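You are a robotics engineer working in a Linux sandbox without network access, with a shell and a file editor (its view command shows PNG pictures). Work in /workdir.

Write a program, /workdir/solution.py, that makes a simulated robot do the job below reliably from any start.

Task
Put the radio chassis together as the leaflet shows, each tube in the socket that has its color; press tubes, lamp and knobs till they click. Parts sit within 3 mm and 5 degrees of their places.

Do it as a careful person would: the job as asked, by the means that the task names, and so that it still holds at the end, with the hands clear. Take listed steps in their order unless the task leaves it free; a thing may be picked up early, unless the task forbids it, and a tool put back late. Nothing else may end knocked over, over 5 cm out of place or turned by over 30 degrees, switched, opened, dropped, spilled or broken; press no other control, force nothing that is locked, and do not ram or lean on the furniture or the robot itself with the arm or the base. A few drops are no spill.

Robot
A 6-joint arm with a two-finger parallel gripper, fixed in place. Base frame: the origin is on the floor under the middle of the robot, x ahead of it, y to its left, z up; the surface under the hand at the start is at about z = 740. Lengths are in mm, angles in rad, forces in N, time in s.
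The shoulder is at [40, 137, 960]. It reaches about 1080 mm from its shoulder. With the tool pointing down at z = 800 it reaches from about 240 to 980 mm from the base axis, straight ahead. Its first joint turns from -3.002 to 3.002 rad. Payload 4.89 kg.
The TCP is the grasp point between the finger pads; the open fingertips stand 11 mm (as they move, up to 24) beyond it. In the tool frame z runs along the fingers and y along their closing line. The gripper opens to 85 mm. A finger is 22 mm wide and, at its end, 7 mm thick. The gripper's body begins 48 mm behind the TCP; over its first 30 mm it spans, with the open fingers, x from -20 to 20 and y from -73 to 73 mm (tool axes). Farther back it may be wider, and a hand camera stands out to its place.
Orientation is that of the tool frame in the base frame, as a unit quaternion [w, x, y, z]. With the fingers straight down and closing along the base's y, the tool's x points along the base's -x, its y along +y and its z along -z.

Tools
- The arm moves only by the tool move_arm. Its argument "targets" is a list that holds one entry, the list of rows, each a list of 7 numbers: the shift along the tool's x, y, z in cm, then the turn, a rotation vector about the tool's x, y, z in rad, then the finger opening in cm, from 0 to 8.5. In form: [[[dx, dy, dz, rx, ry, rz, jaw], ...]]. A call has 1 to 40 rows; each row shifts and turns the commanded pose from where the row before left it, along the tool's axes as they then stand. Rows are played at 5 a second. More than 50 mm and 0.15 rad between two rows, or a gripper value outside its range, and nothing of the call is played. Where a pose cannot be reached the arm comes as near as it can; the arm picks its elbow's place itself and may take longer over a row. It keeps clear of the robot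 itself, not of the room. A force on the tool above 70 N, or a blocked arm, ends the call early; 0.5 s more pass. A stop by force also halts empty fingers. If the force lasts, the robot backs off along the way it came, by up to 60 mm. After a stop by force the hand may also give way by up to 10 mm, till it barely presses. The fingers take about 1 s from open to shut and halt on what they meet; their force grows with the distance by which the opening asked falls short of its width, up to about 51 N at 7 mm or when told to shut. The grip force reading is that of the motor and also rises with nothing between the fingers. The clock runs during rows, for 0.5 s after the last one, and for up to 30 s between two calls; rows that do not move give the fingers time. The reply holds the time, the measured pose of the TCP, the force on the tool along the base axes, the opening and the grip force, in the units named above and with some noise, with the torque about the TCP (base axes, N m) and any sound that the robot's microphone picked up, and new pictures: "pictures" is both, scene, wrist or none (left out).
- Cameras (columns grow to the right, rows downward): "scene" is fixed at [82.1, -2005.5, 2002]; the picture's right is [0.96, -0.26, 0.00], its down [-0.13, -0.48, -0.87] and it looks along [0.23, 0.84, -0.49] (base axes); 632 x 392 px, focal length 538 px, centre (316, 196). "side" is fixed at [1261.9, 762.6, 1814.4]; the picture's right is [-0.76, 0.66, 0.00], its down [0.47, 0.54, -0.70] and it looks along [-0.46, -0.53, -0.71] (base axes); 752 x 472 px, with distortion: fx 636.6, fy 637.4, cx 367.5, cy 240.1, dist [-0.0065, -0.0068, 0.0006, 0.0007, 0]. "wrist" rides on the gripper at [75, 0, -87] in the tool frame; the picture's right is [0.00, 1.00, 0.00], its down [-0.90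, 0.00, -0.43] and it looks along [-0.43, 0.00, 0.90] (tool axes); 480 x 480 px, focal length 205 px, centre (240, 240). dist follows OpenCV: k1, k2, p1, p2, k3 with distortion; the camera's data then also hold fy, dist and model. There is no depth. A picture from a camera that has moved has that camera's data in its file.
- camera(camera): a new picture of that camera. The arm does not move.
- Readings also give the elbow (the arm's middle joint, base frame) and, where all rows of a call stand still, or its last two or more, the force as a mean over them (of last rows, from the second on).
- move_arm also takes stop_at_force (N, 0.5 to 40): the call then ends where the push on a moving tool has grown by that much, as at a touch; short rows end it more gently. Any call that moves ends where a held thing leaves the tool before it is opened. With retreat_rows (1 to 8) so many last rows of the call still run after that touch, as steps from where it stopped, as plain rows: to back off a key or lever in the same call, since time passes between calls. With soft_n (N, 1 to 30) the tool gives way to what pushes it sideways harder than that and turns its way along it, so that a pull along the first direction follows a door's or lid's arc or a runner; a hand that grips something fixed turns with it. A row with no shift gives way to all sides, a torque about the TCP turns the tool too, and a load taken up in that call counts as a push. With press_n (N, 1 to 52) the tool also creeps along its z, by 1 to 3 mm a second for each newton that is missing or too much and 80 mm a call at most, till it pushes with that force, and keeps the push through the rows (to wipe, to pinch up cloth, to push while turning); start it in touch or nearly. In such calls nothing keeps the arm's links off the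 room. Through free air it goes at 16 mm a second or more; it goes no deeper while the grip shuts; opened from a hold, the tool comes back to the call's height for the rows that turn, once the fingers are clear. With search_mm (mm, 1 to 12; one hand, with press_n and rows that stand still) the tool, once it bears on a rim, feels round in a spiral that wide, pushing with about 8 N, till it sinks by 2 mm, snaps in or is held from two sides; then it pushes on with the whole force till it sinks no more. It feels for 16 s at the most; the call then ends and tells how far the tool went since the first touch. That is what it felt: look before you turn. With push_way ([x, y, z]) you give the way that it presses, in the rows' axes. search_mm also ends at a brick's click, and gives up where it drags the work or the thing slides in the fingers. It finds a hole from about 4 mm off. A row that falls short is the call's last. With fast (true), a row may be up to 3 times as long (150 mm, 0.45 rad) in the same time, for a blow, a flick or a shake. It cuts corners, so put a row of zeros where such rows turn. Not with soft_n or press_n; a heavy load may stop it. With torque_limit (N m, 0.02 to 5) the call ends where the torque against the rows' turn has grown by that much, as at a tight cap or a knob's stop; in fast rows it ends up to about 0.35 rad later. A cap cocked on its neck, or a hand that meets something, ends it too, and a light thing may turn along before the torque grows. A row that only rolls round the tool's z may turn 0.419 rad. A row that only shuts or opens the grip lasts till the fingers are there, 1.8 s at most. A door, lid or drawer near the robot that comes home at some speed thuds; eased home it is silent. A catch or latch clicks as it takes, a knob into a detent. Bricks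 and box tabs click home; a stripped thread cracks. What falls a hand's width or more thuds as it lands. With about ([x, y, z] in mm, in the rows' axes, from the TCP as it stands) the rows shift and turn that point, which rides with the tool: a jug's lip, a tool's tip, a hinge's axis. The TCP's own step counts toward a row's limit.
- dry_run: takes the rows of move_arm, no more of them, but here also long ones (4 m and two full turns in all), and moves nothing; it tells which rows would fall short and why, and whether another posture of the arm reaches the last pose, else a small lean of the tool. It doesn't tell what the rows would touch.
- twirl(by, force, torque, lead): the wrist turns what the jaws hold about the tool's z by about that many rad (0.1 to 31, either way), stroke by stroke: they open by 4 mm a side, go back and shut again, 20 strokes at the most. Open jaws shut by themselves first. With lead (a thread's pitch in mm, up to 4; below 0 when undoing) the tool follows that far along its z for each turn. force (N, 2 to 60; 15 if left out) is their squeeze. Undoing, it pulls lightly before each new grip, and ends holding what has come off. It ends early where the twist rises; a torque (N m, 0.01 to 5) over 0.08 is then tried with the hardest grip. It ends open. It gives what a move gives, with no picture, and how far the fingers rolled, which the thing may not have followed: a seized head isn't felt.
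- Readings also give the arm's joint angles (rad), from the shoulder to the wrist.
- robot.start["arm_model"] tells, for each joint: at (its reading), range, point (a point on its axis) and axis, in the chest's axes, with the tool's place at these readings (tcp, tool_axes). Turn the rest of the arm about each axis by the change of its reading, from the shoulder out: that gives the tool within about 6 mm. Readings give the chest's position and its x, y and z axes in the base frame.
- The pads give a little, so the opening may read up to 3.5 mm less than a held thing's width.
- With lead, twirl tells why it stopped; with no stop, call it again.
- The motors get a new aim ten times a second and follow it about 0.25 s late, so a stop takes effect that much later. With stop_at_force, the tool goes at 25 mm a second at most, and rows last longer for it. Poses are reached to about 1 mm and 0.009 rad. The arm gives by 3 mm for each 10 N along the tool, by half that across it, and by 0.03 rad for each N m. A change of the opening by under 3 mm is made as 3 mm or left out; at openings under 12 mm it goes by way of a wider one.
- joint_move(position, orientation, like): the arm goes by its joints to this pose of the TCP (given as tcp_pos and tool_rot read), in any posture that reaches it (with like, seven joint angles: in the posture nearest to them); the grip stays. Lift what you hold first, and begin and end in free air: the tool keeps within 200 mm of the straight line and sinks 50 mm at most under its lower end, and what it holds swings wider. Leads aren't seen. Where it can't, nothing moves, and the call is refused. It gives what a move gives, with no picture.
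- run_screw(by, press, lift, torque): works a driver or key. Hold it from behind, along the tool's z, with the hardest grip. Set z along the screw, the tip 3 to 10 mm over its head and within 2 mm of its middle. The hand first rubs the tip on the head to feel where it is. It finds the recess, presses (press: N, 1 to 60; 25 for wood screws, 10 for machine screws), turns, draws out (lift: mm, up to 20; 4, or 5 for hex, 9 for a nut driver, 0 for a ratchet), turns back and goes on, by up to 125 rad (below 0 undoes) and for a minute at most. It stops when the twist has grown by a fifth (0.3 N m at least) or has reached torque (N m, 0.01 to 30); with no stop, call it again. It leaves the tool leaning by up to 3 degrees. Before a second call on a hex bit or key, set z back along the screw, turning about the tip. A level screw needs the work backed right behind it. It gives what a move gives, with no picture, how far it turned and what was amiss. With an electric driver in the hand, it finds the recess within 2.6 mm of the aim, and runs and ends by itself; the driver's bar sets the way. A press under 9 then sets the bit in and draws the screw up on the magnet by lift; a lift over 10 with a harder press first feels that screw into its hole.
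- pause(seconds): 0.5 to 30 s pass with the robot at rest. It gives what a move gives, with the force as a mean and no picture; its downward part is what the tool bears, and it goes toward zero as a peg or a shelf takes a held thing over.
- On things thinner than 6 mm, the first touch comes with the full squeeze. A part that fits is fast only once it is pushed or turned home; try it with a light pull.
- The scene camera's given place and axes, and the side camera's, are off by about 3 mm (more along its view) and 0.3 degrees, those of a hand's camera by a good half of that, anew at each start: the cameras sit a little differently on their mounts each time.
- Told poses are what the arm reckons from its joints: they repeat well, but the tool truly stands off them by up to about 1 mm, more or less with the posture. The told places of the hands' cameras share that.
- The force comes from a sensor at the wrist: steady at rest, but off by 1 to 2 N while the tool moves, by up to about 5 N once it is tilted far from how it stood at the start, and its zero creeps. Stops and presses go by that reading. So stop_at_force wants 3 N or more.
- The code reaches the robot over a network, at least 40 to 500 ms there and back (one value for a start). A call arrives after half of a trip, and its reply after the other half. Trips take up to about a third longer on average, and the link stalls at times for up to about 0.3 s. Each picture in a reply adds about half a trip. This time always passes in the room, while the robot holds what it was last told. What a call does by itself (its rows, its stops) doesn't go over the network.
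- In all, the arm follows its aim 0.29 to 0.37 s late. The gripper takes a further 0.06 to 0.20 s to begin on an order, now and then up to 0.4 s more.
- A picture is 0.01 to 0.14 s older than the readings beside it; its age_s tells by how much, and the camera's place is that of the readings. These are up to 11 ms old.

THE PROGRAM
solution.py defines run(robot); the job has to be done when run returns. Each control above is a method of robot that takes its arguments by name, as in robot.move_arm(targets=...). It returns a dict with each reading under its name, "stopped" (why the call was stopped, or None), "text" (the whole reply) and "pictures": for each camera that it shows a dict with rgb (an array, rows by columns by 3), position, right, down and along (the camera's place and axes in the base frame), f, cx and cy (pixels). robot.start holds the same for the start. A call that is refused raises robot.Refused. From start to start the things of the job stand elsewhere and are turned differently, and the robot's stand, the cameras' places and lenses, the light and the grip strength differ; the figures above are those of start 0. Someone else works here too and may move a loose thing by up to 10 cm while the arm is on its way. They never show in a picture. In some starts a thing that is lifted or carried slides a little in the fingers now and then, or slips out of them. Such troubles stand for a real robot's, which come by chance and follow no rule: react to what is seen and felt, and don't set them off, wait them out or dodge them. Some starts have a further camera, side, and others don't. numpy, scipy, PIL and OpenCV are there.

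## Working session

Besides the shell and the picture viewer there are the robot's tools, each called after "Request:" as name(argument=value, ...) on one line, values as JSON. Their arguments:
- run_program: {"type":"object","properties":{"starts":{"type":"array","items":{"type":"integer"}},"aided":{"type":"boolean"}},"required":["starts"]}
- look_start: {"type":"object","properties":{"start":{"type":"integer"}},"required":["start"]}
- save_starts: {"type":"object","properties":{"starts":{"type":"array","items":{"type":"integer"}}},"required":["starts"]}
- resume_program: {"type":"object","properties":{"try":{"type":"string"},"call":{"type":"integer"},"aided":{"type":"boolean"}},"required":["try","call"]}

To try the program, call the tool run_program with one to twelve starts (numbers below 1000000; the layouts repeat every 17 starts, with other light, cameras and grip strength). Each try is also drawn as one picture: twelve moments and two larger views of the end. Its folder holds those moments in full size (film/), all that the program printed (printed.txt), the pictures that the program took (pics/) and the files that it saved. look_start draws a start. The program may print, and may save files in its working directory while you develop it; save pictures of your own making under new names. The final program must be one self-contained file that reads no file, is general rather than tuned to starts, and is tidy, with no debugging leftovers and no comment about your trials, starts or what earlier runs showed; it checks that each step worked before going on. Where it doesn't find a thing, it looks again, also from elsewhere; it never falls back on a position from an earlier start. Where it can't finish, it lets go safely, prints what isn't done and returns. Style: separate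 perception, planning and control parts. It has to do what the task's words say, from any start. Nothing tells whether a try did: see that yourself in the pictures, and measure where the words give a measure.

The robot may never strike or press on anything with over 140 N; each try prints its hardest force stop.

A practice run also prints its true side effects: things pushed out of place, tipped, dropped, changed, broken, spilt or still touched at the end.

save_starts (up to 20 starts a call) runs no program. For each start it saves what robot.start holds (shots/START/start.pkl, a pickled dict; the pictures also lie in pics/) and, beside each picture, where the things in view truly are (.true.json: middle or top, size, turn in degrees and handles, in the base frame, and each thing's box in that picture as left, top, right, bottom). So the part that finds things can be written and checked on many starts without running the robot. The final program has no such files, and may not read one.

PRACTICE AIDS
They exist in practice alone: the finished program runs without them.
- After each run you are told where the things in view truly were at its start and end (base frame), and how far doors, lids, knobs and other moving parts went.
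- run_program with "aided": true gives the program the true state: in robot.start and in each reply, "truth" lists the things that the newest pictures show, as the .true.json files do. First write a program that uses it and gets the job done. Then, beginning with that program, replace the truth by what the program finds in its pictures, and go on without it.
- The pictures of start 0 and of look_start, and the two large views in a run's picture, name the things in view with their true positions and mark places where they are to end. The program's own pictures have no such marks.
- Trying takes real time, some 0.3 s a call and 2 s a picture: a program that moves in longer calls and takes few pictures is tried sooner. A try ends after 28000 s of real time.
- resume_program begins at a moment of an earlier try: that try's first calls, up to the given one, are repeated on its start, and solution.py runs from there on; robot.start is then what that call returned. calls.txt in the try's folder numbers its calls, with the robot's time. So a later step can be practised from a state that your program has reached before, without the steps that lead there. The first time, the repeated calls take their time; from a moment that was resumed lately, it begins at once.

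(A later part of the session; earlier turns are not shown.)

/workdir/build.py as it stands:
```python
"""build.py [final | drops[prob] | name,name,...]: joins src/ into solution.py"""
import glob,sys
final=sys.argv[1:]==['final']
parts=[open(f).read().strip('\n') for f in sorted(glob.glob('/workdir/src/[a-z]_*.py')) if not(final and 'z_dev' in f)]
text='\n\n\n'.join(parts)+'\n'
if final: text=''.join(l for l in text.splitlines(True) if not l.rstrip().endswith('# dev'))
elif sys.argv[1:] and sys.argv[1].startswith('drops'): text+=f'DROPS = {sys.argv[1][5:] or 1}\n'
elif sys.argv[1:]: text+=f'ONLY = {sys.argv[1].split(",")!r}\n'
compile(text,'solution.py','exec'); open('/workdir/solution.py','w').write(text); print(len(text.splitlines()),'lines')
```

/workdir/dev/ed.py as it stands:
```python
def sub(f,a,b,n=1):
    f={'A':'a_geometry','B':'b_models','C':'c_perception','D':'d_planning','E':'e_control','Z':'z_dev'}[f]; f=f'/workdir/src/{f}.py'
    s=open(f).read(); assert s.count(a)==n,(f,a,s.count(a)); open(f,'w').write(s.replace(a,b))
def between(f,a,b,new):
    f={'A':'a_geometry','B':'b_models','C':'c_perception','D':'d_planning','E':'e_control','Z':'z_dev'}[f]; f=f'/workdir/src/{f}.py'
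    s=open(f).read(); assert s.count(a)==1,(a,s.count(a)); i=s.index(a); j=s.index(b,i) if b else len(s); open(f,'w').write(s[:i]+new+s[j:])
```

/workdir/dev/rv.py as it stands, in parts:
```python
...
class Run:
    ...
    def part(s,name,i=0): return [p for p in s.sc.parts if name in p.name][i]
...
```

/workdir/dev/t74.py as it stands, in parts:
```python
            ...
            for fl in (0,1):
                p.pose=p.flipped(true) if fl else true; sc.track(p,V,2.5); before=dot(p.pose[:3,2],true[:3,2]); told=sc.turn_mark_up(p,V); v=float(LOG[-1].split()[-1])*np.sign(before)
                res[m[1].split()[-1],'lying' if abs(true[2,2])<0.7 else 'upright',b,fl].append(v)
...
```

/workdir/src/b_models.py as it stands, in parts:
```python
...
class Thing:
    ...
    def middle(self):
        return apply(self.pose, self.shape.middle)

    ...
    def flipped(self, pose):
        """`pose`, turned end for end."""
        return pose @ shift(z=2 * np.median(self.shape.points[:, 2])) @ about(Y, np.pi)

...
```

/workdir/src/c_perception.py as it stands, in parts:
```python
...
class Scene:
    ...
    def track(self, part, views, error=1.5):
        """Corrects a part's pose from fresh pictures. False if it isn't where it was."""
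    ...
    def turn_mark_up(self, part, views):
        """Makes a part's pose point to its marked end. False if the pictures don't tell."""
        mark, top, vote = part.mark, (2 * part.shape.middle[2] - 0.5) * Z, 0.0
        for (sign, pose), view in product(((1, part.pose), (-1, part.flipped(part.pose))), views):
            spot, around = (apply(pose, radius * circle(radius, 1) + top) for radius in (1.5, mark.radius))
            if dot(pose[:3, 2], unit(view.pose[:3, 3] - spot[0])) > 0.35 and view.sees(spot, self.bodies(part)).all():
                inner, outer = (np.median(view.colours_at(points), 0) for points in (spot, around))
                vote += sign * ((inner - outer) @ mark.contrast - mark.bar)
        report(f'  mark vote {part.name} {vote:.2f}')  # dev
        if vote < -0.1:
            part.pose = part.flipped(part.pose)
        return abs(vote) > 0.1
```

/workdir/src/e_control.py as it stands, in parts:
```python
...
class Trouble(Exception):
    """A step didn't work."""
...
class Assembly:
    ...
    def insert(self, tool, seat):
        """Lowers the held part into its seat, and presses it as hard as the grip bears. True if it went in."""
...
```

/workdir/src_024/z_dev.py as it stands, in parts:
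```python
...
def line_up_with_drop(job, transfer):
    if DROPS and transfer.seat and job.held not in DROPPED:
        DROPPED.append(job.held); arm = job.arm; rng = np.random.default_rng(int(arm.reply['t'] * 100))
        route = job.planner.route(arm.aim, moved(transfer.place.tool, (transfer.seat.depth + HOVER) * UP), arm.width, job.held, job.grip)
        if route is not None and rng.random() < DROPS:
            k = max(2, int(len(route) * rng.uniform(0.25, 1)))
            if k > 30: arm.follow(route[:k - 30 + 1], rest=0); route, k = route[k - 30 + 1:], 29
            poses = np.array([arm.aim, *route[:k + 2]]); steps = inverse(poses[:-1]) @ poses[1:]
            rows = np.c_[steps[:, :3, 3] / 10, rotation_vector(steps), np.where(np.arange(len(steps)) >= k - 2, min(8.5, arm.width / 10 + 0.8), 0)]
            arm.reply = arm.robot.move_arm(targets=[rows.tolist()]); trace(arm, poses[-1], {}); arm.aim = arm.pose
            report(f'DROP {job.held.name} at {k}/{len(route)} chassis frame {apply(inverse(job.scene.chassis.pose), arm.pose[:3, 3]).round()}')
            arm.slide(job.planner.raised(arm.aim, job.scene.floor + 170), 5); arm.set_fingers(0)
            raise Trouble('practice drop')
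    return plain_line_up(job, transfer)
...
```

```bash
cd /workdir && python - <<'EOF'
import sys
sys.path.insert(0,'dev')
from ed import *
sub('B','2 * np.median(self.shape.points[:, 2])','2 * self.shape.middle[2]')
sub('C','''            part.pose = part.flipped(part.pose)
''','''            part.pose = part.flipped(part.pose)
            self.track(part, views)
''')
sub('C','(2 * part.shape.middle[2] - 0.5) * Z','2 * part.shape.middle[2] * Z')
EOF
cd dev; sed -i 's/v=float(LOG\[-1\].split()\[-1\])/v=float([x for x in LOG[-2:] if "vote" in x][-1].split()[-1])/' t74.py; python t74.py; cat o0.txt | cut -c1-150 | tail -11
```

```text
[('dial plate', np.float64(5.0)), ('speaker', np.float64(81.9)), ('coil can', np.float64(59.8)), ('coil can', np.float64(59.8)), ('capacitor', np.float64(63.3)), ('red tube', np.float64(71.0)), ('green tube', np.float64(60.9)), ('gold tube', np.float64(71.0)), ('white tube', np.float64(84.2)), ('black tube', np.float64(89.4)), ('lamp', np.float64(33.1)), ('large knob', np.float64(15.2)), ('small knob', np.float64(15.2)), ('small knob', np.float64(15.2)), ('shield', np.float64(58.0)), ('shield', np.float64(58.0))]
023_start11 48 coil can -0.0 0.8 0 0.07
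('can', 'lying', 0, 0) 59 zero 1 [0.14 0.21 0.38]
('can', 'lying', 0, 1) 59 zero 1 [0.18 0.21 0.45]
('can', 'lying', 0.8, 0) 59 zero 1 [0.07 0.2  0.26]
('can', 'lying', 0.8, 1) 59 zero 1 [0.15 0.21 0.34]
('can', 'upright', 0, 0) 51 zero 0 [0.43 1.18 1.39]
('can', 'upright', 0, 1) 51 zero 0 [0.43 1.12 1.37]
('can', 'upright', 0.8, 0) 51 zero 0 [0.43 1.04 1.26]
('can', 'upright', 0.8, 1) 51 zero 0 [0.43 0.95 1.19]
('knob', 'lying', 0, 0) 16 zero 5 [0.23 0.24 0.42]
('knob', 'lying', 0, 1) 16 zero 5 [0.25 0.25 0.35]
('knob', 'lying', 0.8, 0) 16 zero 5 [0.14 0.21 0.32]
('knob', 'lying', 0.8, 1) 16 zero 6 [0.15 0.2  0.34]
('knob', 'upright', 0, 0) 83 zero 0 [0.49 1.37 1.64]
('knob', 'upright', 0, 1) 83 zero 0 [0.41 1.34 1.69]
('knob', 'upright', 0.8, 0) 83 zero 0 [0.46 1.25 1.57]
('knob', 'upright', 0.8, 1) 83 zero 0 [0.4  1.22 1.57]
024_start3014 0.96 [('black tube', None)] [(np.float64(0.0), '0.00'), (np.float64(1.0), '1.39'), (np.float64(1.0), '1.80'), (np.float64(1.0), '1.41'),
024_start3024 0.99 [('small knob', np.float64(0.08), np.float64(1.0))] [(np.float64(0.0), '0.00'), (np.float64(1.0), '1.32'), (np.float64(1.0), '1.77'
024_start3025 0.81 [('capacitor', np.float64(0.1), np.float64(1.0)), ('large knob', np.float64(0.1), np.float64(1.0))] [(np.float64(1.0), '1.22'), (np
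plate [0.46 0.47 0.5 ]
speaker [0.39 0.41 0.44]
can [-0.08 -0.06 -0.03]
capacitor [0.08 0.09 0.11]
tube [0.39 0.42 0.46]
lamp [0.34 0.35 0.44]
knob [0.04 0.1  0.15]
shield [-0.01  0.    0.  ]
```

```bash
cd /workdir && python - <<'EOF'
import sys
sys.path.insert(0,'dev')
from ed import *
sub('Z','''        if route is not None and rng.random() < DROPS:''','''        if job.held.name not in ('capacitor', 'coil can', 'small knob', 'large knob', 'lamp') or rng.random() < 0.25:
            if rng.random() < 0.3: return plain_line_up(job, transfer)
            plain_line_up(job, transfer); raise Trouble('practice put-back')
        if route is not None and rng.random() < DROPS:''')
EOF
python build.py drops
```

```text
2250 lines
```

Request:
run_program(starts=[3010,3025,11,3013], aided=true)

```text
start 3010: the program ran to its end; ended at 2536 s after 668 calls; force stops 0; side effects: none; picture: runs/027_start3010/film.png
truly, at the start (base frame, mm): radio chassis middle [788.0, -166.0, 785.0], turned -95.0 degrees; tube shield middle [509.0, 223.0, 775.0], turned 50.0 degrees; coil can middle [706.0, -525.0, 776.0], turned 63.0 degrees; tube shield middle [507.0, 100.0, 775.0], turned 147.0 degrees; coil can middle [639.0, -607.0, 754.0], turned 26.0 degrees; filter capacitor middle [572.0, 122.0, 779.0], turned 107.0 degrees; radio speaker middle [686.0, -397.0, 788.0], turned -90.0 degrees; dial plate middle [610.0, -455.0, 760.0], turned -90.0 degrees; gold radio tube middle [763.0, 209.0, 755.0], turned -12.0 degrees; red radio tube middle [685.0, 213.0, 785.0], turned -90.0 degrees; green radio tube middle [685.0, 57.0, 779.0], turned -90.0 degrees; white radio tube middle [791.0, 103.0, 758.0], turned 139.0 degrees; black radio tube middle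 [615.0, 213.0, 791.0], turned -90.0 degrees; dial lamp middle [501.0, 12.0, 747.0], turned 180.0 degrees; small radio knob middle [495.0, -541.0, 752.0], turned 155.0 degrees; large tuning knob middle [538.0, -358.0, 755.0], turned -76.0 degrees
truly, at the end (base frame, mm): radio chassis middle [788.0, -166.0, 785.0], turned -95.0 degrees; tube shield middle [792.0, -168.0, 809.0], turned 16.0 degrees; coil can middle [786.0, -228.0, 810.0], turned 84.0 degrees; tube shield middle [803.0, -49.0, 809.0], turned 133.0 degrees; coil can middle [798.0, -109.0, 810.0], turned -6.0 degrees; filter capacitor middle [855.0, -122.0, 813.0], turned 167.0 degrees; radio speaker middle [740.0, -63.0, 821.0], turned -95.0 degrees; dial plate middle [727.0, -207.0, 816.0], turned -95.0 degrees; gold radio tube middle [803.0, -49.0, 821.0], turned 67.0 degrees; red radio tube middle [792.0, -168.0, 821.0], turned -143.0 degrees; green radio tube middle [781.0, -288.0, 815.0], turned -128.0 degrees; white radio tube middle [861.0, -54.0, 825.0], turned -175.0 degrees; black radio tube middle [848.0, -190.0, 827.0], turned -135.0 degrees; dial lamp middle [731.0, -173.0, 795.0], turned -150.0 degrees; small radio knob middle [715.0, -276.0, 829.0], turned 152.0 degrees; large tuning knob middle [721.0, -214.0, 829.0], turned -149.0 degrees
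capacitor: practice drop
coil can: practice put-back
coil can: practice drop
black tube: practice put-back
white tube: practice put-back
gold tube: practice put-back
shield: practice put-back
shield: practice put-back
small knob: practice put-back
large knob: practice drop
small knob: practice put-back
not done: []
calls 668 views 271 t 2536 cpu 203 mem 548

start 3025: the program ran to its end; ended at 2721 s after 704 calls; force stops 0; side effects: none; picture: runs/027_start3025/film.png
truly, at the start (base frame, mm): radio chassis middle [951.0, -123.0, 785.0], turned -89.0 degrees; tube shield middle [654.0, 277.0, 775.0], turned 85.0 degrees; coil can middle [832.0, -433.0, 776.0], turned -90.0 degrees; tube shield middle [669.0, 144.0, 775.0], turned -91.0 degrees; coil can middle [857.0, -510.0, 776.0], turned -25.0 degrees; filter capacitor middle [758.0, 113.0, 779.0], turned -91.0 degrees; radio speaker middle [836.0, -347.0, 788.0], turned -90.0 degrees; dial plate middle [760.0, -405.0, 760.0], turned -90.0 degrees; gold radio tube middle [713.0, 219.0, 760.0], turned 11.0 degrees; red radio tube middle [933.0, 93.0, 755.0], turned 126.0 degrees; green radio tube middle [828.0, 112.0, 779.0], turned -91.0 degrees; white radio tube middle [829.0, 190.0, 789.0], turned -91.0 degrees; black radio tube middle [795.0, 270.0, 791.0], turned 76.0 degrees; dial lamp middle [697.0, 64.0, 747.0], turned 141.0 degrees; small radio knob middle [648.0, -457.0, 753.0], turned 57.0 degrees; large tuning knob middle [695.0, -405.0, 755.0], turned 89.0 degrees
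truly, at the end (base frame, mm): radio chassis middle [948.0, -124.0, 785.0], turned -91.0 degrees; tube shield middle [953.0, -7.0, 809.0], turned -47.0 degrees; coil can middle [953.0, -66.0, 810.0], turned -90.0 degrees; tube shield middle [952.0, -126.0, 809.0], turned 116.0 degrees; coil can middle [952.0, -185.0, 810.0], turned 0.0 degrees; filter capacitor middle [1011.0, -74.0, 813.0], turned -96.0 degrees; radio speaker middle [892.0, -26.0, 821.0], turned -91.0 degrees; dial plate middle [890.0, -170.0, 816.0], turned -90.0 degrees; gold radio tube middle [954.0, -6.0, 821.0], turned 91.0 degrees; red radio tube middle [952.0, -126.0, 821.0], turned -139.0 degrees; green radio tube middle [951.0, -246.0, 815.0], turned -160.0 degrees; white radio tube middle [1012.0, -6.0, 825.0], turned -97.0 degrees; black radio tube middle [1010.0, -142.0, 827.0], turned -30.0 degrees; dial lamp middle [892.0, -135.0, 795.0], turned -161.0 degrees; small radio knob middle [884.0, -239.0, 829.0], turned -101.0 degrees; large tuning knob middle [885.0, -177.0, 829.0], turned 129.0 degrees
capacitor: practice drop
coil can: practice drop
coil can: practice drop
green tube: practice put-back
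red tube: practice put-back
gold tube: practice put-back
shield: practice put-back
shield: practice put-back
lamp: practice drop
speaker: practice put-back
small knob: practice drop
small knob: the fingers met something
large knob: practice drop
small knob: practice drop
small knob: it does not sit in its place
not done: ['small knob', 'large knob']
calls 704 views 286 t 2721 cpu 194 mem 545

start 11: the program ran to its end; ended at 2932 s after 739 calls; force stops 0; side effects: none; picture: runs/027_start11/film.png
truly, at the start (base frame, mm): radio chassis middle [799.0, -212.0, 785.0], turned -86.0 degrees; tube shield middle [517.0, 167.0, 775.0], turned 89.0 degrees; coil can middle [628.0, -677.0, 754.0], turned -139.0 degrees; tube shield middle [510.0, 21.0, 775.0], turned 75.0 degrees; coil can middle [682.0, -595.0, 776.0], turned -90.0 degrees; filter capacitor middle [580.0, -21.0, 779.0], turned -133.0 degrees; radio speaker middle [574.0, -317.0, 757.0], turned 4.0 degrees; dial plate middle [610.0, -505.0, 760.0], turned -90.0 degrees; gold radio tube middle [615.0, 85.0, 785.0], turned -90.0 degrees; red radio tube middle [749.0, 57.0, 754.0], turned 67.0 degrees; green radio tube middle [746.0, 167.0, 753.0], turned -136.0 degrees; white radio tube middle [685.0, 85.0, 789.0], turned -90.0 degrees; black radio tube middle [615.0, 163.0, 791.0], turned -90.0 degrees; dial lamp middle [509.0, 102.0, 753.0], turned -32.0 degrees; small radio knob middle [500.0, -608.0, 754.0], turned -43.0 degrees; large tuning knob middle [521.0, -435.0, 755.0], turned -99.0 degrees
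truly, at the end (base frame, mm): radio chassis middle [799.0, -212.0, 785.0], turned -86.0 degrees; tube shield middle [795.0, -95.0, 809.0], turned 74.0 degrees; coil can middle [799.0, -154.0, 810.0], turned 4.0 degrees; tube shield middle [802.0, -214.0, 809.0], turned 60.0 degrees; coil can middle [806.0, -274.0, 810.0], turned 4.0 degrees; filter capacitor middle [857.0, -158.0, 813.0], turned 33.0 degrees; radio speaker middle [735.0, -119.0, 821.0], turned -86.0 degrees; dial plate middle [744.0, -262.0, 816.0], turned -86.0 degrees; gold radio tube middle [795.0, -94.0, 821.0], turned -101.0 degrees; red radio tube middle [803.0, -214.0, 821.0], turned -156.0 degrees; green radio tube middle [811.0, -334.0, 815.0], turned -112.0 degrees; white radio tube middle [853.0, -91.0, 825.0], turned -112.0 degrees; black radio tube middle [862.0, -226.0, 827.0], turned -113.0 degrees; dial lamp middle [744.0, -228.0, 795.0], turned 154.0 degrees; small radio knob middle [734.0, -193.0, 829.0], turned 52.0 degrees; large tuning knob middle [739.0, -270.0, 829.0], turned 45.0 degrees
capacitor: practice drop
coil can: practice drop
black tube: practice put-back
white tube: practice put-back
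green tube: practice put-back
red tube: practice put-back
gold tube: practice put-back
shield: practice put-back
shield: practice put-back
lamp: practice drop
speaker: practice put-back
dial plate: practice put-back
small knob: practice drop
large knob: practice drop
small knob: practice drop
not done: []
calls 739 views 305 t 2932 cpu 229 mem 550

start 3013: the program ran to its end; ended at 2350 s after 585 calls; force stops 0; side effects: none; picture: runs/027_start3013/film.png
truly, at the start (base frame, mm): radio chassis middle [857.0, -102.0, 785.0], turned -94.0 degrees; tube shield middle [597.0, 293.0, 775.0], turned 44.0 degrees; coil can middle [735.0, -451.0, 776.0], turned -14.0 degrees; tube shield middle [588.0, 77.0, 775.0], turned 81.0 degrees; coil can middle [574.0, -432.0, 776.0], turned -28.0 degrees; filter capacitor middle [665.0, 107.0, 779.0], turned -90.0 degrees; radio speaker middle [736.0, -347.0, 788.0], turned -90.0 degrees; dial plate middle [660.0, -405.0, 760.0], turned -90.0 degrees; gold radio tube middle [665.0, 185.0, 785.0], turned -90.0 degrees; red radio tube middle [735.0, 263.0, 785.0], turned -90.0 degrees; green radio tube middle [827.0, 174.0, 753.0], turned 143.0 degrees; white radio tube middle [847.0, 111.0, 758.0], turned 150.0 degrees; black radio tube middle [665.0, 263.0, 791.0], turned -90.0 degrees; dial lamp middle [559.0, 189.0, 753.0], turned -52.0 degrees; small radio knob middle [637.0, -530.0, 752.0], turned -2.0 degrees; large tuning knob middle [596.0, -284.0, 754.0], turned 107.0 degrees
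truly, at the end (base frame, mm): 
capacitor: practice drop
capacitor: the fingers met something
coil can: practice drop
capacitor: the fingers met something
capacitor: the fingers met something
green tube: practice put-back
red tube: practice put-back
gold tube: practice put-back
shield: practice put-back
lamp: practice put-back
small knob: practice drop
large knob: practice drop
small knob: practice put-back
not done: ['capacitor']
calls 585 views 221 t 2350 cpu 166 mem 548
```

```bash
cd /workdir; grep -nE 'TROUBLE|DROP|PLAN|SEATED|TIP|PRESSED|TOUCH|FELT|found|vote|DISPL' runs/027_start3025/log.txt | tail -75 | cut -c1-190
```

```text
910:PLAN speaker [ 836.2 -345.9  787.1] tilt 1.6 az -4 yaw -0.0 lean 2>0 seat cost 0.1 open 21 w 5
922:TROUBLE speaker: practice put-back
941:  found speaker 0.97 [ 758.  -108.4  763.4] tilt 41.0 az -150 yaw -150.4
948:PLAN speaker [ 758.7 -108.3  762.7] tilt 41.3 az -150 yaw -150.2 lean 41>0 seat cost 1.5 open 21 w 5
963:  TOUCH speaker [ 0.07 -0.48 -1.12]
964:  PRESSED speaker [ 0.07 -0.48 -1.12] clicks 0 F [0.18 0.53 1.16]
969:  SEATED speaker foot [ 0.5 -0.4 -0.1] deg [ 0.   0.  -0.5]
975:PLAN dial plate [ 759.9 -403.7  761.3] tilt 0.0 az 30 yaw 0.0 lean 0>0 seat cost 0.2 open 66 w 50
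989:  TOUCH dial plate [-0.03 -0.18  0.7 ]
990:  PRESSED dial plate [-0.03 -0.18  0.7 ] clicks 0 F [0.26 0.23 0.68]
995:  SEATED dial plate foot [-0.6 -0.2  0.6] deg [0.  0.  0.1]
1001:  mark vote small knob 1.54
1002:PLAN small knob [ 647.4 -378.9  753.2] tilt 20.9 az 175 yaw 150.2 lean 21>0 seat cost 0.4 open 41 w 25
1011:DROP small knob at 11/27 chassis frame [-216. -197.  135.]
1014:TROUBLE small knob: practice drop
1027:  found small knob 1.00 [ 723.1 -369.2  754.9] tilt 178.0 az -92 yaw -178.9
1034:  mark vote small knob 1.79
1035:PLAN small knob [ 723.4 -369.4  754.8] tilt 178.3 az -74 yaw -179.0 lean 47>45 stage cost 8.6 open 41 w 25
1043:TROUBLE small knob: the fingers met something
1050:  mark vote large knob 1.52
1051:PLAN large knob [ 695.  -405.1  755.2] tilt 0.0 az 99 yaw 0.2 lean 0>0 seat cost 0.3 open 48 w 32
1060:DROP large knob at 12/19 chassis frame [-112. -109.  133.]
1063:TROUBLE large knob: practice drop
1076:  found large knob 1.09 [ 769.1 -312.9  755.2] tilt 0.8 az -149 yaw -0.5
1083:  mark vote large knob 1.65
1084:PLAN large knob [ 769.3 -313.   755. ] tilt 0.0 az 103 yaw -0.2 lean 0>0 seat cost 0.3 open 48 w 32
1098:  TOUCH large knob [ 0.28  0.06 -0.9 ]
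1101:  PRESSED large knob [ 0.78 -0.04 -1.1 ] clicks 0 F [-1.56  0.5  13.16]
1108:  mark vote large knob 0.81
1109:  SEATED large knob foot [ 0.   0.3 -0.1] deg [0. 0. 0.]
1117:  TIP large knob [ 0.4  -0.55 -2.11] F [-0.48  1.39 20.97]
1124:  mark vote small knob 1.40
1125:PLAN small knob [ 647.8 -456.6  753.1] tilt 21.9 az 174 yaw 147.9 lean 22>0 seat cost 0.4 open 41 w 25
1134:DROP small knob at 16/35 chassis frame [-194. -160.  136.]
1137:TROUBLE small knob: practice drop
1151:DISPLACED small knob
1152:  found small knob 1.01 [ 723.9 -372.6  754.9] tilt 179.5 az -109 yaw 179.8
1154:  found small knob 0.96 [ 758.4 -308.4  757.9] tilt 91.3 az -13 yaw 78.6
1161:  mark vote small knob 1.81
1162:PLAN small knob [ 724.1 -372.8  754.8] tilt 179.5 az -10 yaw 179.9 lean 46>45 stage cost 8.6 open 41 w 25
1183:  mark vote small knob 0.00
1187:  mark vote small knob 0.66
1188:PLAN small knob [ 753.5 -109.5  752. ] tilt 86.2 az -91 yaw 20.5 lean 41>45 seat cost 2.7 open 41 w 25
1207:  TOUCH small knob [0.53 0.78 5.  ]
1209:  FELT small knob [ 0.53  0.98 -2.8 ]
1212:  PRESSED small knob [ 0.83  0.78 -3.8 ] clicks 0 F [-1.27  0.94 12.09]
1219:  mark vote small knob 0.57
1220:  SEATED small knob foot [ 0.5 -0.2 -0.1] deg [0. 0. 0.]
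1228:  TIP small knob [ 0.52 -0.12 -2.33] F [-4.28  1.26 21.18]
1235:  mark vote small knob 0.00
1238:  mark vote small knob 0.78
1239:PLAN small knob [ 758.8 -308.6  757.5] tilt 88.9 az -13 yaw 76.3 lean 14>75 seat cost 4.6 open 41 w 25
1254:  TOUCH small knob [0.65 0.75 5.72]
1256:  FELT small knob [-3.55 -0.85 -1.68]
1259:  PRESSED small knob [-3.65 -0.75 -2.48] clicks 0 F [ 0.61  0.19 12.56]
1272:  mark vote small knob 1.65
1273:TROUBLE small knob: it does not sit in its place
1280:  mark vote small knob 1.61
1281:PLAN small knob [ 884.3 -238.6  829.8] tilt 0.0 az 138 yaw 86.8 lean 0>0 seat cost 0.2 open 41 w 25
1295:  TOUCH small knob [0.25 0.15 8.06]
1297:  FELT small knob [-3.35  0.35 -1.34]
1300:  PRESSED small knob [-3.25  0.15 -1.64] clicks 0 F [-2.53  0.96 10.97]
1312:  mark vote small knob 1.63
1313:  SEATED small knob foot [-3.4  0.3 -1.3] deg [0. 0. 0.]
1321:  TIP small knob [-0.73 -0.02 -2.23] F [-4.09  1.2  21.03]
1336:DISPLACED small knob
1337:DISPLACED large knob
1350:  found large knob 1.06 [ 884.8 -176.6  829.7] tilt 2.2 az 169 yaw 1.7
1357:  mark vote large knob 1.81
1358:  SEATED large knob foot [-2.8  0.1 -1.8] deg [-0.6 -2.3  0. ]
1371:DISPLACED large knob
1383:  found large knob 1.04 [ 884.9 -176.5  829.7] tilt 2.2 az 170 yaw 1.7
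1390:  mark vote large knob 1.77
1391:  SEATED large knob foot [-2.8  0.3 -1.7] deg [-0.2 -2.3  0. ]
1404:DISPLACED large knob
```

```bash
cd /workdir && grep -nE 'TROUBLE|DROP|PLAN|SEATED|TIP|PRESSED|TOUCH|FELT|found|vote|DISPL|SURV' runs/027_start3013/log.txt | sed -n '17,60p' | cut -c1-190; tail -12 runs/027_start3013/log.txt | cut -c1-200
```

```text
105:SURVEYED 30 views, mount [ 0.05 -0.75 -1.49] floor 741.1 clarity 0.92
111:PLAN capacitor [665.  106.7 781.1] tilt 0.0 az 29 yaw -0.1 lean 0>0 seat cost 0.0 open 37 w 21
120:DROP capacitor at 16/19 chassis frame [ 62.  52. 134.]
123:TROUBLE capacitor: practice drop
136:  found capacitor 0.90 [ 972.7 -148.2  751.4] tilt 89.9 az 110 yaw 21.2
143:PLAN capacitor [ 972.7 -148.1  751.1] tilt 90.2 az 110 yaw 18.4 lean 15>15 stage cost 3.6 open 27 w 21
150:TROUBLE capacitor: the fingers met something
157:  mark vote coil can 1.38
158:PLAN coil can [ 574.1 -432.3  777.2] tilt 0.8 az 131 yaw 62.7 lean 1>0 seat cost 0.0 open 44 w 28
172:  TOUCH coil can [ 0.05 -0.99 -0.25]
173:  PRESSED coil can [ 0.05 -0.99 -0.25] clicks 0 F [-0.05  0.3   0.74]
178:  mark vote coil can 0.69
179:  SEATED coil can foot [-0.5 -0.8 -0.5] deg [ 0.   0.  -0.5]
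185:  mark vote coil can 1.32
186:PLAN coil can [ 734.9 -451.3  777. ] tilt 0.0 az 146 yaw 76.8 lean 0>0 seat cost 0.0 open 44 w 28
195:DROP coil can at 23/27 chassis frame [  3.  61. 159.]
198:TROUBLE coil can: practice drop
211:  found coil can 0.93 [859.2 -57.1 818.8] tilt 179.4 az -3 yaw -11.4
218:  mark vote coil can -1.41
220:PLAN coil can [859.1 -57.1 818.8] tilt 0.0 az 57 yaw 167.7 lean 0>0 seat cost 0.0 open 44 w 28
234:  TOUCH coil can [-0.39 -0.13 -0.65]
235:  PRESSED coil can [-0.39 -0.13 -0.65] clicks 0 F [-0.08  0.23  0.92]
240:  mark vote coil can 0.71
241:  SEATED coil can foot [-0.2 -0.1 -0.3] deg [ 0.   0.  -0.3]
247:PLAN capacitor [ 972.9 -148.1  751.1] tilt 90.4 az 110 yaw 16.6 lean 15>15 stage cost 3.7 open 27 w 21
254:TROUBLE capacitor: the fingers met something
261:PLAN capacitor [ 972.7 -148.2  750.9] tilt 90.6 az 110 yaw 15.2 lean 16>15 stage cost 6.7 open 27 w 21
268:TROUBLE capacitor: the fingers met something
286:  found lamp 0.84 [563.9 190.9 753.1] tilt 90.7 az 117 yaw -64.0
288:PLAN black tube [665.7 263.3 790.6] tilt 0.0 az 2 yaw 0.0 lean 0>0 seat cost 0.0 open 54 w 38
302:  TOUCH black tube [-0.15  0.46  0.47]
305:  PRESSED black tube [0.05 0.56 0.07] clicks 0 F [-1.89  0.56 12.57]
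313:  SEATED black tube foot [-1.1  0.  -0. ] deg [0.4 1.  0. ]
321:  TIP black tube [-0.16 -0.17 -0.87] F [-0.56  0.06 20.23]
328:PLAN white tube [847.  111.3 758.7] tilt 90.9 az 61 yaw -103.4 lean 16>75 stage cost 3.4 open 51 w 35
350:PLAN white tube [ 658.9 -113.1  783.5] tilt 0.0 az -41 yaw 90.0 lean 0>0 seat cost 0.0 open 51 w 35
364:  TOUCH white tube [0.09 0.22 0.83]
367:  PRESSED white tube [0.39 0.42 0.63] clicks 0 F [-2.34  0.99 12.4 ]
375:  SEATED white tube foot [-0.9  0.1 -0. ] deg [ 0.2  1.4 -0. ]
383:  TIP white tube [ 0.13 -0.29 -1.  ] F [-2.55 -0.27 20.31]
390:PLAN green tube [827.9 173.9 754.4] tilt 90.0 az 53 yaw -36.6 lean 15>75 stage cost 3.4 open 42 w 26
412:PLAN green tube [ 657.6 -113.3  773.5] tilt 0.0 az -133 yaw 85.7 lean 0>0 seat cost 0.0 open 42 w 26
424:TROUBLE green tube: practice put-back
442:  found green tube 0.78 [ 660.  -114.4  773.2] tilt 0.3 az 23 yaw 36.6
    #578 t2325 [795.  -74.5 863.5] e[-0.2 -0.6  3.5] r0.004 F[ 0.8 -0.1  0.1] w0.0 g28.5 stop_at_force stopped in row 9: the force on the tool changed by as much as was asked; the commanded pose now l
    #579 t2327 [795.1 -74.7 863.3] e[ 0.1 -0.2  4.4] r0.002 F[-1.12  0.13  9.71] w0.0 g29.4  
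    #580 t2329 [795.2 -74.8 863.2] e[ 0.5 -0.5  8.1] r0.002 F[-2.82  0.71 15.7 ] w0.0 g29.2  
    #581 t2331 [794.5 -74.6 862.1] e[ 0.6 -0.6 11.1] r0.004 F[-3.07  0.06 22.33] w0.0 g29.1  heard: snap
  TIP small knob [-0.67 -0.7  -2.89] F [-3.64 -0.1  22.24]
    #582 t2334 [795.4 -74.4 889.2] e[ 0.2 -0.5 -0.8] r0.004 F[ 0.75 -0.18 -1.03] w0.0 g29.0  
    #583 t2339 [ 850.8 -122.   974.7] e[ 0.1 -0.6  0.1] r0.007 F[ 0.38  0.49 -0.93] w0.0 g28.6 pictures 
    view 218
    #584 t2344 [ 837.2 -100.8  975. ] e[ 0.3 -0.3  0.4] r0.005 F[ 0.71 -0.18 -0.56] w0.0 g28.9 pictures 
    view 219
    #585 t2350 [855.  -83.8 974.6] e[-0.1 -0.5 -0. ] r0.006 F[ 0.52  0.06 -0.58] w0.0 g28.6 pictures 
    view 220
```

```bash
cd /workdir && sed -n '1239,1337p' runs/027_start3025/log.txt | cut -c1-200; grep -n '  chassis' runs/027_start3025/log.txt | tail -12
```

```text
PLAN small knob [ 758.8 -308.6  757.5] tilt 88.9 az -13 yaw 76.3 lean 14>75 seat cost 4.6 open 41 w 25
    #635 t2466 [ 800.6 -300.3  877.4] e[ 0.3 -0.3  0. ] r0.002 F[-1.05 -0.73  0.44] w41.6 g0.1  
    #636 t2470 [ 775.  -311.7  822.7] e[0.3 0.4 0.1] r0.002 F[-1.53 -0.18  0.62] w41.2 g0.0 pictures 
    view 251
  track small knob True 0.85 n142 foot [-0.2 -0.   0.5] deg [-0.1 -0.3 -0. ]
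    #637 t2475 [ 764.5 -309.5  778.9] e[ 0.7  0.3 -0.5] r0.005 F[-1.15 -1.05  0.47] w41.2 g0.0 stop_at_force 
    #638 t2477 [ 764.6 -309.5  779. ] e[ 0.8  0.3 -0.4] r0.005 F[-1.01 -1.15  0.84] w24.8 g36.8  
    #639 t2479 [ 765.  -309.6  813.8] e[ 1.2  0.2 -0.6] r0.005 F[-1.2 -1.  -0.1] w24.8 g37.0  
    #640 t2484 [ 820.6 -279.4  878.6] e[-51.1 -27.8  18. ] r0.879 F[-3.5 -1.9  0.8] w24.8 g37.0 pictures 
    #641 t2488 [ 872.1 -251.5  860.2] e[ 0.4  0.1 -0.4] r0.007 F[-7.06 -2.73  2.03] w24.8 g36.9 pictures 
    view 252
  held small knob 0.78 n22 foot [-0.1  0.  -0.1] deg [0.  0.1 0. ]
  chassis 0.42 n423 foot [ 0.1 -0.2  0. ] deg [-0.  0. -0.]
    #642 t2490 [ 872.  -251.1  861.2] e[-0.2  0.3 -0.1] r0.006 F[-6.41 -2.3   2.68] w24.8 g36.7  
    #643 t2494 [ 872.9 -250.6  843.7] e[ 0.7  0.8 15.7] r0.006 F[-5.4 -2.7  2.7] w24.8 g36.3 stop_at_force stopped in row 15: the force on the tool changed by as much as was asked; the commanded pose 
  TOUCH small knob [0.65 0.75 5.72]
    #644 t2510 [ 868.7 -252.2  836.3] e[-4.2 -1.6 -7.4] r0.055 F[-6.3  -2.66  8.02] w24.8 g36.6 press_n search_mm push_way the tool went since the first touch: [-4.3, -1.4, -0.3] stopped in row 3: it 
  FELT small knob [-3.55 -0.85 -1.68]
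    #645 t2511 [ 868.7 -252.2  836.1] e[-0.   0.1  2.7] r0.005 F[-6.03 -2.39  9.36] w24.8 g37.3  
    #646 t2513 [ 868.6 -252.1  835.5] e[-0.2  0.2  5.3] r0.013 F[-5.8  -2.11 15.24] w24.8 g36.7  
  PRESSED small knob [-3.65 -0.75 -2.48] clicks 0 F [ 0.61  0.19 12.56]
    #647 t2514 [ 868.7 -252.1  835.9] e[-0.1  0.2  1.9] r0.005 F[-6.29 -1.99  8.34] w24.8 g36.9  
    #648 t2515 [ 868.7 -252.   836. ] e[-0.1  0.3  0.4] r0.003 F[-6.39 -2.16  5.5 ] w24.8 g36.9  
    #649 t2517 [ 868.6 -252.   835.2] e[-0.2  0.3 -0.4] r0.003 F[-6.77 -2.16  3.69] w32.0 g0.0  
    #650 t2519 [ 836.  -280.5  845.3] e[ 0.2  0.5 -0.7] r0.003 F[-6.1  -2.91  2.34] w32.0 g0.0 pictures 
    view 253
  track small knob False 0.14 n50 foot [-0.  -0.1 -0.1] deg [ 0.  0. -0.]
    #651 t2525 [ 728.2 -227.3  886.4] e[-159.1   11.8  -49.2] r1.490 F[-5.3 -2.2  0.9] w32.0 g0.0 pictures 
    #652 t2531 [ 888.2 -239.7  935.5] e[ 0.9 -0.6 -0.1] r0.005 F[-2.72 -0.57  0.51] w32.0 g0.0 pictures 
    view 254
    #653 t2536 [ 889.3 -239.5  935.4] e[ 0.5  0.4 -0.2] r0.004 F[-2.53 -0.68  0.33] w32.0 g0.1 pictures 
    view 255
  track small knob True 0.87 n102 foot [-4.5 -0.1 -1.3] deg [ 0.  0. -0.]
  mark vote small knob 1.65
TROUBLE small knob: it does not sit in its place
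    #654 t2538 [ 889.2 -239.5  935.4] e[ 0.2  0.2 -0.1] r0.002 F[-2.56 -0.67  0.33] w32.0 g0.2 stop_at_force 
    #655 t2540 [ 885.  -239.7  934.1] e[ 0.7  0.3 -0.2] r0.004 F[-2.58 -0.56  0.16] w32.0 g0.1 pictures 
    view 256
    #656 t2545 [ 883.1 -239.5  933.8] e[ 0.3 -0.3 -0.5] r0.001 F[-2.   -1.04  0.35] w32.0 g0.0 pictures 
    view 257
  track small knob True 0.83 n101 foot [ 0.2  0.1 -0.4] deg [ 0.  0. -0.]
  mark vote small knob 1.61
PLAN small knob [ 884.3 -238.6  829.8] tilt 0.0 az 138 yaw 86.8 lean 0>0 seat cost 0.2 open 41 w 25
    #657 t2547 [ 883.1 -239.5  933.8] e[ 0.1 -0.1 -0.3] r0.001 F[-2.07 -1.02  0.38] w40.8 g0.0  
    #658 t2551 [ 884.1 -238.3  892.6] e[-0.2  0.3  0.1] r0.003 F[-1.69 -0.41  1.22] w40.8 g0.0 pictures 
    view 258
  track small knob True 0.83 n151 foot [ 0.2  0.  -0.1] deg [-0.  0. -0.]
    #659 t2556 [ 884.1 -238.1  846.7] e[-0.3  0.5 -0.7] r0.003 F[-1.93 -0.77  0.45] w40.8 g0.0 stop_at_force 
    #660 t2558 [ 884.1 -238.1  846.8] e[-0.3  0.5 -0.6] r0.003 F[-1.97 -0.85  0.51] w24.4 g36.4  
    #661 t2560 [ 884.1 -237.9  881.6] e[-0.3  0.7 -0.8] r0.003 F[-1.8 -0.4  0.3] w24.4 g37.3  
    #662 t2562 [ 888.3 -238.6  871.5] e[-0.2  0.  -1. ] r0.005 F[-2.22 -0.47  0.55] w24.4 g36.9 pictures 
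    view 259
  held small knob 0.85 n22 foot [-0.2  0.  -0.2] deg [ 0. -0.  0.]
  chassis 0.37 n330 foot [-0.1 -0.1 -0. ] deg [ 0. -0. -0.]
    #663 t2564 [ 888.3 -238.6  871.4] e[ 0.4 -0.2 -0.1] r0.004 F[-2.27 -0.8   0.5 ] w24.4 g37.3  
    #664 t2567 [ 888.2 -238.3  856.3] e[ 0.3  0.1 18.1] r0.004 F[-1.7 -1.3  1.3] w24.4 g36.8 stop_at_force stopped in row 14: the force on the tool changed by as much as was asked; the commanded pose 
  TOUCH small knob [0.25 0.15 8.06]
    #665 t2573 [ 884.6 -238.1  846.9] e[-3.6  0.2 -9.4] r0.008 F[-3.   -0.42  7.75] w24.4 g36.9 press_n search_mm push_way the tool went since the first touch: [-3.4, 0.1, -9.7] stopped in row 3: it s
  FELT small knob [-3.35  0.35 -1.34]
    #666 t2574 [ 884.7 -238.2  846.8] e[ 0.2 -0.2  2.1] r0.005 F[-2.98 -0.61  6.13] w24.4 g36.4  
    #667 t2576 [ 884.7 -238.3  846.6] e[ 0.4 -0.4  5.5] r0.005 F[-4.8   0.16 11.47] w24.4 g36.8  
  PRESSED small knob [-3.25  0.15 -1.64] clicks 0 F [-2.53  0.96 10.97]
    #668 t2577 [ 884.7 -238.3  846.7] e[ 0.4 -0.4  2.4] r0.003 F[-3.36 -0.38  6.8 ] w24.4 g36.4  
    #669 t2578 [ 884.6 -238.3  846.9] e[ 0.3 -0.4  0.8] r0.003 F[-2.44 -0.74  3.61] w24.4 g37.2  
    #670 t2580 [ 884.7 -238.4  845.6] e[ 0.4 -0.5 -0.5] r0.003 F[-2.25 -0.62  1.11] w32.4 g0.0  
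    #671 t2582 [ 885.5 -237.4  890. ] e[ 1.   0.2 -1.1] r0.003 F[-1.86 -0.52  0.35] w32.4 g0.0 pictures 
    view 260
  track small knob False 0.24 n51 foot [-0.3 -0.5  0. ] deg [ 0.  0. -0.]
    #672 t2586 [ 886.4 -239.1  935.8] e[-0.8  0.1  0.2] r0.003 F[-1.51 -0.87  0.47] w32.4 g0.0 pictures 
    view 261
    #673 t2591 [ 888.9 -240.5  936.1] e[ 0.2 -0.5  0.5] r0.005 F[-2.62 -0.39  0.76] w32.4 g0.1 pictures 
    view 262
  track small knob True 0.84 n102 foot [-3.4  0.2 -1.3] deg [ 0.  0. -0.]
  mark vote small knob 1.63
  SEATED small knob foot [-3.4  0.3 -1.3] deg [0. 0. 0.]
    #674 t2593 [ 888.9 -240.5  936.1] e[ 0.1 -0.3  0.3] r0.002 F[-2.63 -0.33  0.75] w32.4 g0.1  
    #675 t2594 [ 888.9 -240.5  936.1] e[ 0.1 -0.1  0.1] r0.001 F[-2.56 -0.34  0.75] w0.0 g27.2  
    #676 t2599 [ 888.3 -238.7  873.3] e[-0.1 -0.   0.8] r0.003 F[-1.16 -0.27  0.73] w0.0 g27.1  
    #677 t2602 [ 887.8 -238.7  863.4] e[-0.6 -0.   3.9] r0.003 F[-2.2 -1.   1.3] w0.0 g27.1 stop_at_force stopped in row 10: the force on the tool changed by as much as was asked; the commanded pose n
    #678 t2603 [ 887.9 -238.7  863.2] e[0.3 0.1 4.2] r0.000 F[-3.18 -0.43  9.05] w0.0 g26.6  
    #679 t2605 [ 887.8 -239.   862.9] e[ 0.6 -0.2  8.1] r0.004 F[-3.53  1.37 15.81] w0.0 g26.9  
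    #680 t2607 [ 887.7 -238.7  862.3] e[ 0.9 -0.4 11.8] r0.002 F[-5.25  0.93 21.76] w0.0 g26.8  heard: snap
  TIP small knob [-0.73 -0.02 -2.23] F [-4.09  1.2  21.03]
    #681 t2609 [ 889.2 -238.3  889.3] e[ 0.8  0.4 -0.2] r0.003 F[-1.91 -0.7   0.36] w0.0 g27.1  
    #682 t2614 [928.7 -79.4 969.9] e[-0.4 -0.5  0.6] r0.006 F[-1.84 -1.16  1.1 ] w0.0 g27.3 pictures 
    view 263
    #683 t2618 [ 930.  -121.   974.6] e[ 0.  -0.1  0.1] r0.003 F[-1.73 -0.86  0.63] w0.0 g27.2 pictures 
    view 264
    #684 t2623 [ 920.  -160.   969.6] e[-0.1  0.3  0.3] r0.007 F[-1.54 -0.82  0.56] w0.0 g27.4 pictures 
    view 265
  watch coil can [0.23 0.27 0.39]
  watch green tube [0.28 0.34]
  watch black tube [0.22 0.38]
  watch dial plate [0.26 0.3  0.3 ]
  watch small knob [0.2  0.17]
  watch large knob [0.25 0.17 0.2 ]
  watch small knob [0.31 0.4  0.16]
DISPLACED small knob
DISPLACED large knob
742:  chassis 0.62 n468 foot [ 0.2 -0.2  0. ] deg [-0. -0.  0.]
779:  chassis 0.64 n436 foot [ 0.1 -0.   0. ] deg [-0. -0.  0.]
876:  chassis 0.63 n719 foot [ 0.   0.2 -0.2] deg [ 0.  -0.  -0.1]
880:  chassis 0.65 n734 foot [-0.2  0.2 -0.2] deg [ 0. -0. -0.]
921:  chassis 0.56 n514 foot [-0.5 -0.1  0. ] deg [-0.   0.   0.1]
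960:  chassis 0.60 n500 foot [-0.2 -0.2  0. ] deg [-0. -0. -0.]
986:  chassis 0.52 n358 foot [ 0.1  0.1 -0. ] deg [ 0.  0. -0.]
1095:  chassis 0.65 n373 foot [0.2 0.1 0.1] deg [ 0. -0. -0.]
1200:  chassis 0.52 n411 foot [-0.1  0.1  0. ] deg [0. 0. 0.]
1204:  chassis 0.52 n441 foot [ 0.1 -0.2  0. ] deg [-0.  -0.  -0.1]
1251:  chassis 0.42 n423 foot [ 0.1 -0.2  0. ] deg [-0.  0. -0.]
1292:  chassis 0.37 n330 foot [-0.1 -0.1 -0. ] deg [ 0. -0. -0.]
```

```bash
cd /workdir && sed -n '136,151p;244,269p' runs/027_start3013/log.txt | cut -c1-200; cat dev/show.py
```

```text
  found capacitor 0.90 [ 972.7 -148.2  751.4] tilt 89.9 az 110 yaw 21.2
  track capacitor True 0.72 n406 foot [-0. -0. -0.] deg [-0.  -0.  -0.1]
    #48 t273 [ 964.7 -153.4  877.9] e[0.3 0.1 0.1] r0.006 F[-0.12  0.27 -0.31] w85.3 g0.0 pictures 
    view 38
    #49 t279 [ 966.1 -141.1  878. ] e[ 0.  -0.1  0.2] r0.004 F[ 0.39 -0.12 -0.15] w85.3 g0.0 pictures 
    view 39
  track capacitor True 0.73 n175 foot [ 0.2  0.2 -0.1] deg [-0.3 -0.1  0.3]
PLAN capacitor [ 972.7 -148.1  751.1] tilt 90.2 az 110 yaw 18.4 lean 15>15 stage cost 3.6 open 27 w 21
    #50 t293 [ 966.1 -141.1  878. ] e[ 0.  -0.1  0.1] r0.002 F[ 0.34 -0.2  -0.16] w27.6 g0.0  
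    #51 t297 [ 979.8 -166.7  814. ] e[ 0.2  0.1 -0.1] r0.006 F[ 1.11 -0.47  0.3 ] w27.6 g0.0 pictures 
    view 40
  track capacitor True 0.72 n276 foot [ 0.  -0.   0.2] deg [-0.3 -0.1 -0.1]
    #52 t301 [ 983.8 -176.   775.6] e[0.1 1.8 4.7] r0.005 F[2.7 0.  0.6] w27.2 g0.0 stop_at_force stopped in row 19: the force on the tool changed by as much as was asked; the commanded pose now lies 
    #53 t304 [ 979.3 -166.9  814.6] e[-0.2 -0.4  0.4] r0.005 F[ 1.01 -0.43 -0.1 ] w27.6 g0.1  
TROUBLE capacitor: the fingers met something
    #54 t309 [ 979.4 -166.7  911.6] e[-0.1 -0.2  0.5] r0.005 F[ 0.91 -0.27 -0.21] w27.6 g0.1 stop_at_force 
    #97 t472 [ 966.5 -140.7  877.7] e[0.3 0.2 0.1] r0.010 F[0.07 0.   0.38] w34.9 g0.1 pictures 
    view 60
  track capacitor True 0.75 n177 foot [ 0.  -0.  -0.1] deg [ 0.1  0.  -0.1]
PLAN capacitor [ 972.9 -148.1  751.1] tilt 90.4 az 110 yaw 16.6 lean 15>15 stage cost 3.7 open 27 w 21
    #98 t486 [ 966.5 -140.7  877.7] e[0.2 0.1 0.1] r0.005 F[0.07 0.01 0.44] w26.7 g0.0  
    #99 t495 [ 979.6 -166.8  813.9] e[-0.  -0.2 -0.2] r0.003 F[ 0.29 -0.05  0.79] w26.7 g0.0 pictures 
    view 61
  track capacitor True 0.73 n271 foot [-0.2  0.   0.4] deg [-0.1 -0.   0.1]
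    #100 t500 [ 983.5 -176.4  774.8] e[-0.1  1.4  3.7] r0.013 F[1.6 0.5 1.1] w26.7 g0.2 stop_at_force stopped in row 19: the force on the tool changed by as much as was asked; the commanded pose now l
    #101 t502 [ 979.3 -167.2  814.7] e[-0.1 -0.7  0.2] r0.013 F[ 0.43 -0.01  0.07] w26.7 g0.1  
TROUBLE capacitor: the fingers met something
    #102 t507 [ 978.5 -167.1  912.4] e[-0.9 -0.6  1.3] r0.013 F[ 0.64 -0.02  0.12] w26.7 g0.1 stop_at_force 
    #103 t513 [ 963.4 -154.6  879.1] e[-0.9 -1.2  1.3] r0.012 F[-0.17  0.46  0.13] w26.7 g0.1 pictures 
    view 62
    #104 t519 [ 965.8 -140.9  878.6] e[-0.2 -0.   0.8] r0.006 F[ 0.41 -0.03  0.1 ] w26.7 g0.0 pictures 
    view 63
  track capacitor True 0.78 n182 foot [ 0.1 -0.1 -0.4] deg [-0.1 -0.  -0. ]
PLAN capacitor [ 972.7 -148.2  750.9] tilt 90.6 az 110 yaw 15.2 lean 16>15 stage cost 6.7 open 27 w 21
    #105 t532 [ 965.8 -140.9  878.6] e[-0.1 -0.   0.4] r0.003 F[0.35 0.07 0.15] w26.7 g0.0  
    #106 t536 [ 979.6 -166.7  814.4] e[ 0.2 -0.2  0.3] r0.008 F[0.4  0.02 0.6 ] w26.7 g0.1 pictures 
    view 64
  track capacitor True 0.75 n278 foot [ 0.  0. -0.] deg [-0.2 -0.1 -0. ]
    #107 t541 [ 983.7 -176.5  774.4] e[0.1 1.3 3.7] r0.009 F[3.3 0.6 1. ] w26.5 g0.0 stop_at_force stopped in row 20: the force on the tool changed by as much as was asked; the commanded pose now lies
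    #108 t543 [ 980.1 -166.6  814.4] e[ 0.7 -0.3  0.4] r0.004 F[0.49 0.11 0.11] w26.7 g0.1  
TROUBLE capacitor: the fingers met something
    #109 t549 [ 979.4 -165.9  911.4] e[-0.   0.4  0.3] r0.004 F[ 0.33  0.08 -0.07] w26.7 g0.0 stop_at_force 
"""show.py run:part:k,k,k ... : crops round a part"""
from rv import *
ims=[]
for a in sys.argv[1:]:
    name,pn,ks=a.split(':'); r=Run(name); ks=list(map(int,ks.split(','))); r.at(min(ks[-1]+1,r.n-1)); p=r.part(pn.rstrip('01'),int(pn[-1]) if pn[-1] in '01' else 0); c=p.middle if p.pose is not None else p.lost_at
    print(name,describe(p),'chassis frame',apply(inverse(r.sc.chassis.pose),c),'leaflet',None if r.sc.leaflet.pose is None else apply(inverse(r.sc.leaflet.pose),c))
    print([t for t in r.d['shots'][ks[-1]].get('truth',[]) if pn.split()[0].rstrip('01') in t['name']])
    for k in ks:
        try: ims.append(r.crop(k,c,110,380))
        except Exception: ims.append(np.zeros((380,380,3),np.uint8))
sheet(ims,4)
```

```bash
cd /workdir/dev && grep -n '#644' ../runs/027_start3025/log.txt; python show.py 027_start3013:capacitor:38,39,40 027_start3025:small1:252,253,254,259,264 2>&1 | cut -c1-300
```

```text
1255:    #644 t2510 [ 868.7 -252.2  836.3] e[-4.2 -1.6 -7.4] r0.055 F[-6.3  -2.66  8.02] w24.8 g36.6 press_n search_mm push_way the tool went since the first touch: [-4.3, -1.4, -0.3] stopped in row 3: it sank and bears again, or is held from two sides; the commanded pose is now the measured one
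027_start3013 [ 972.8 -148.1  751.1] tilt 90.5 az 110 yaw 15.5 chassis frame [118.77 -35.06   9.97] leaflet [ -65.14 -166.71    9.4 ]
[{'name': 'filter capacitor', 'centre': [973.0, -148.0, 751.0], 'size': [21.0, 21.0, 66.0], 'yaw': -160.0, 'tilt': 90, 'foot_top_z': [737.0, 764.0]}]
027_start3025 [887.5 -98.7 831.4] tilt 0.0 az 168 yaw -115.6 chassis frame [-63.   26.   90.6] leaflet [-226.01  -27.94   90.39]
[{'name': 'small radio knob', 'centre': [884.0, -239.0, 829.0], 'size': [25.0, 25.0, 18.0], 'yaw': -101.0, 'tilt': 0, 'foot_top_z': [820.0, 838.0]}]
```

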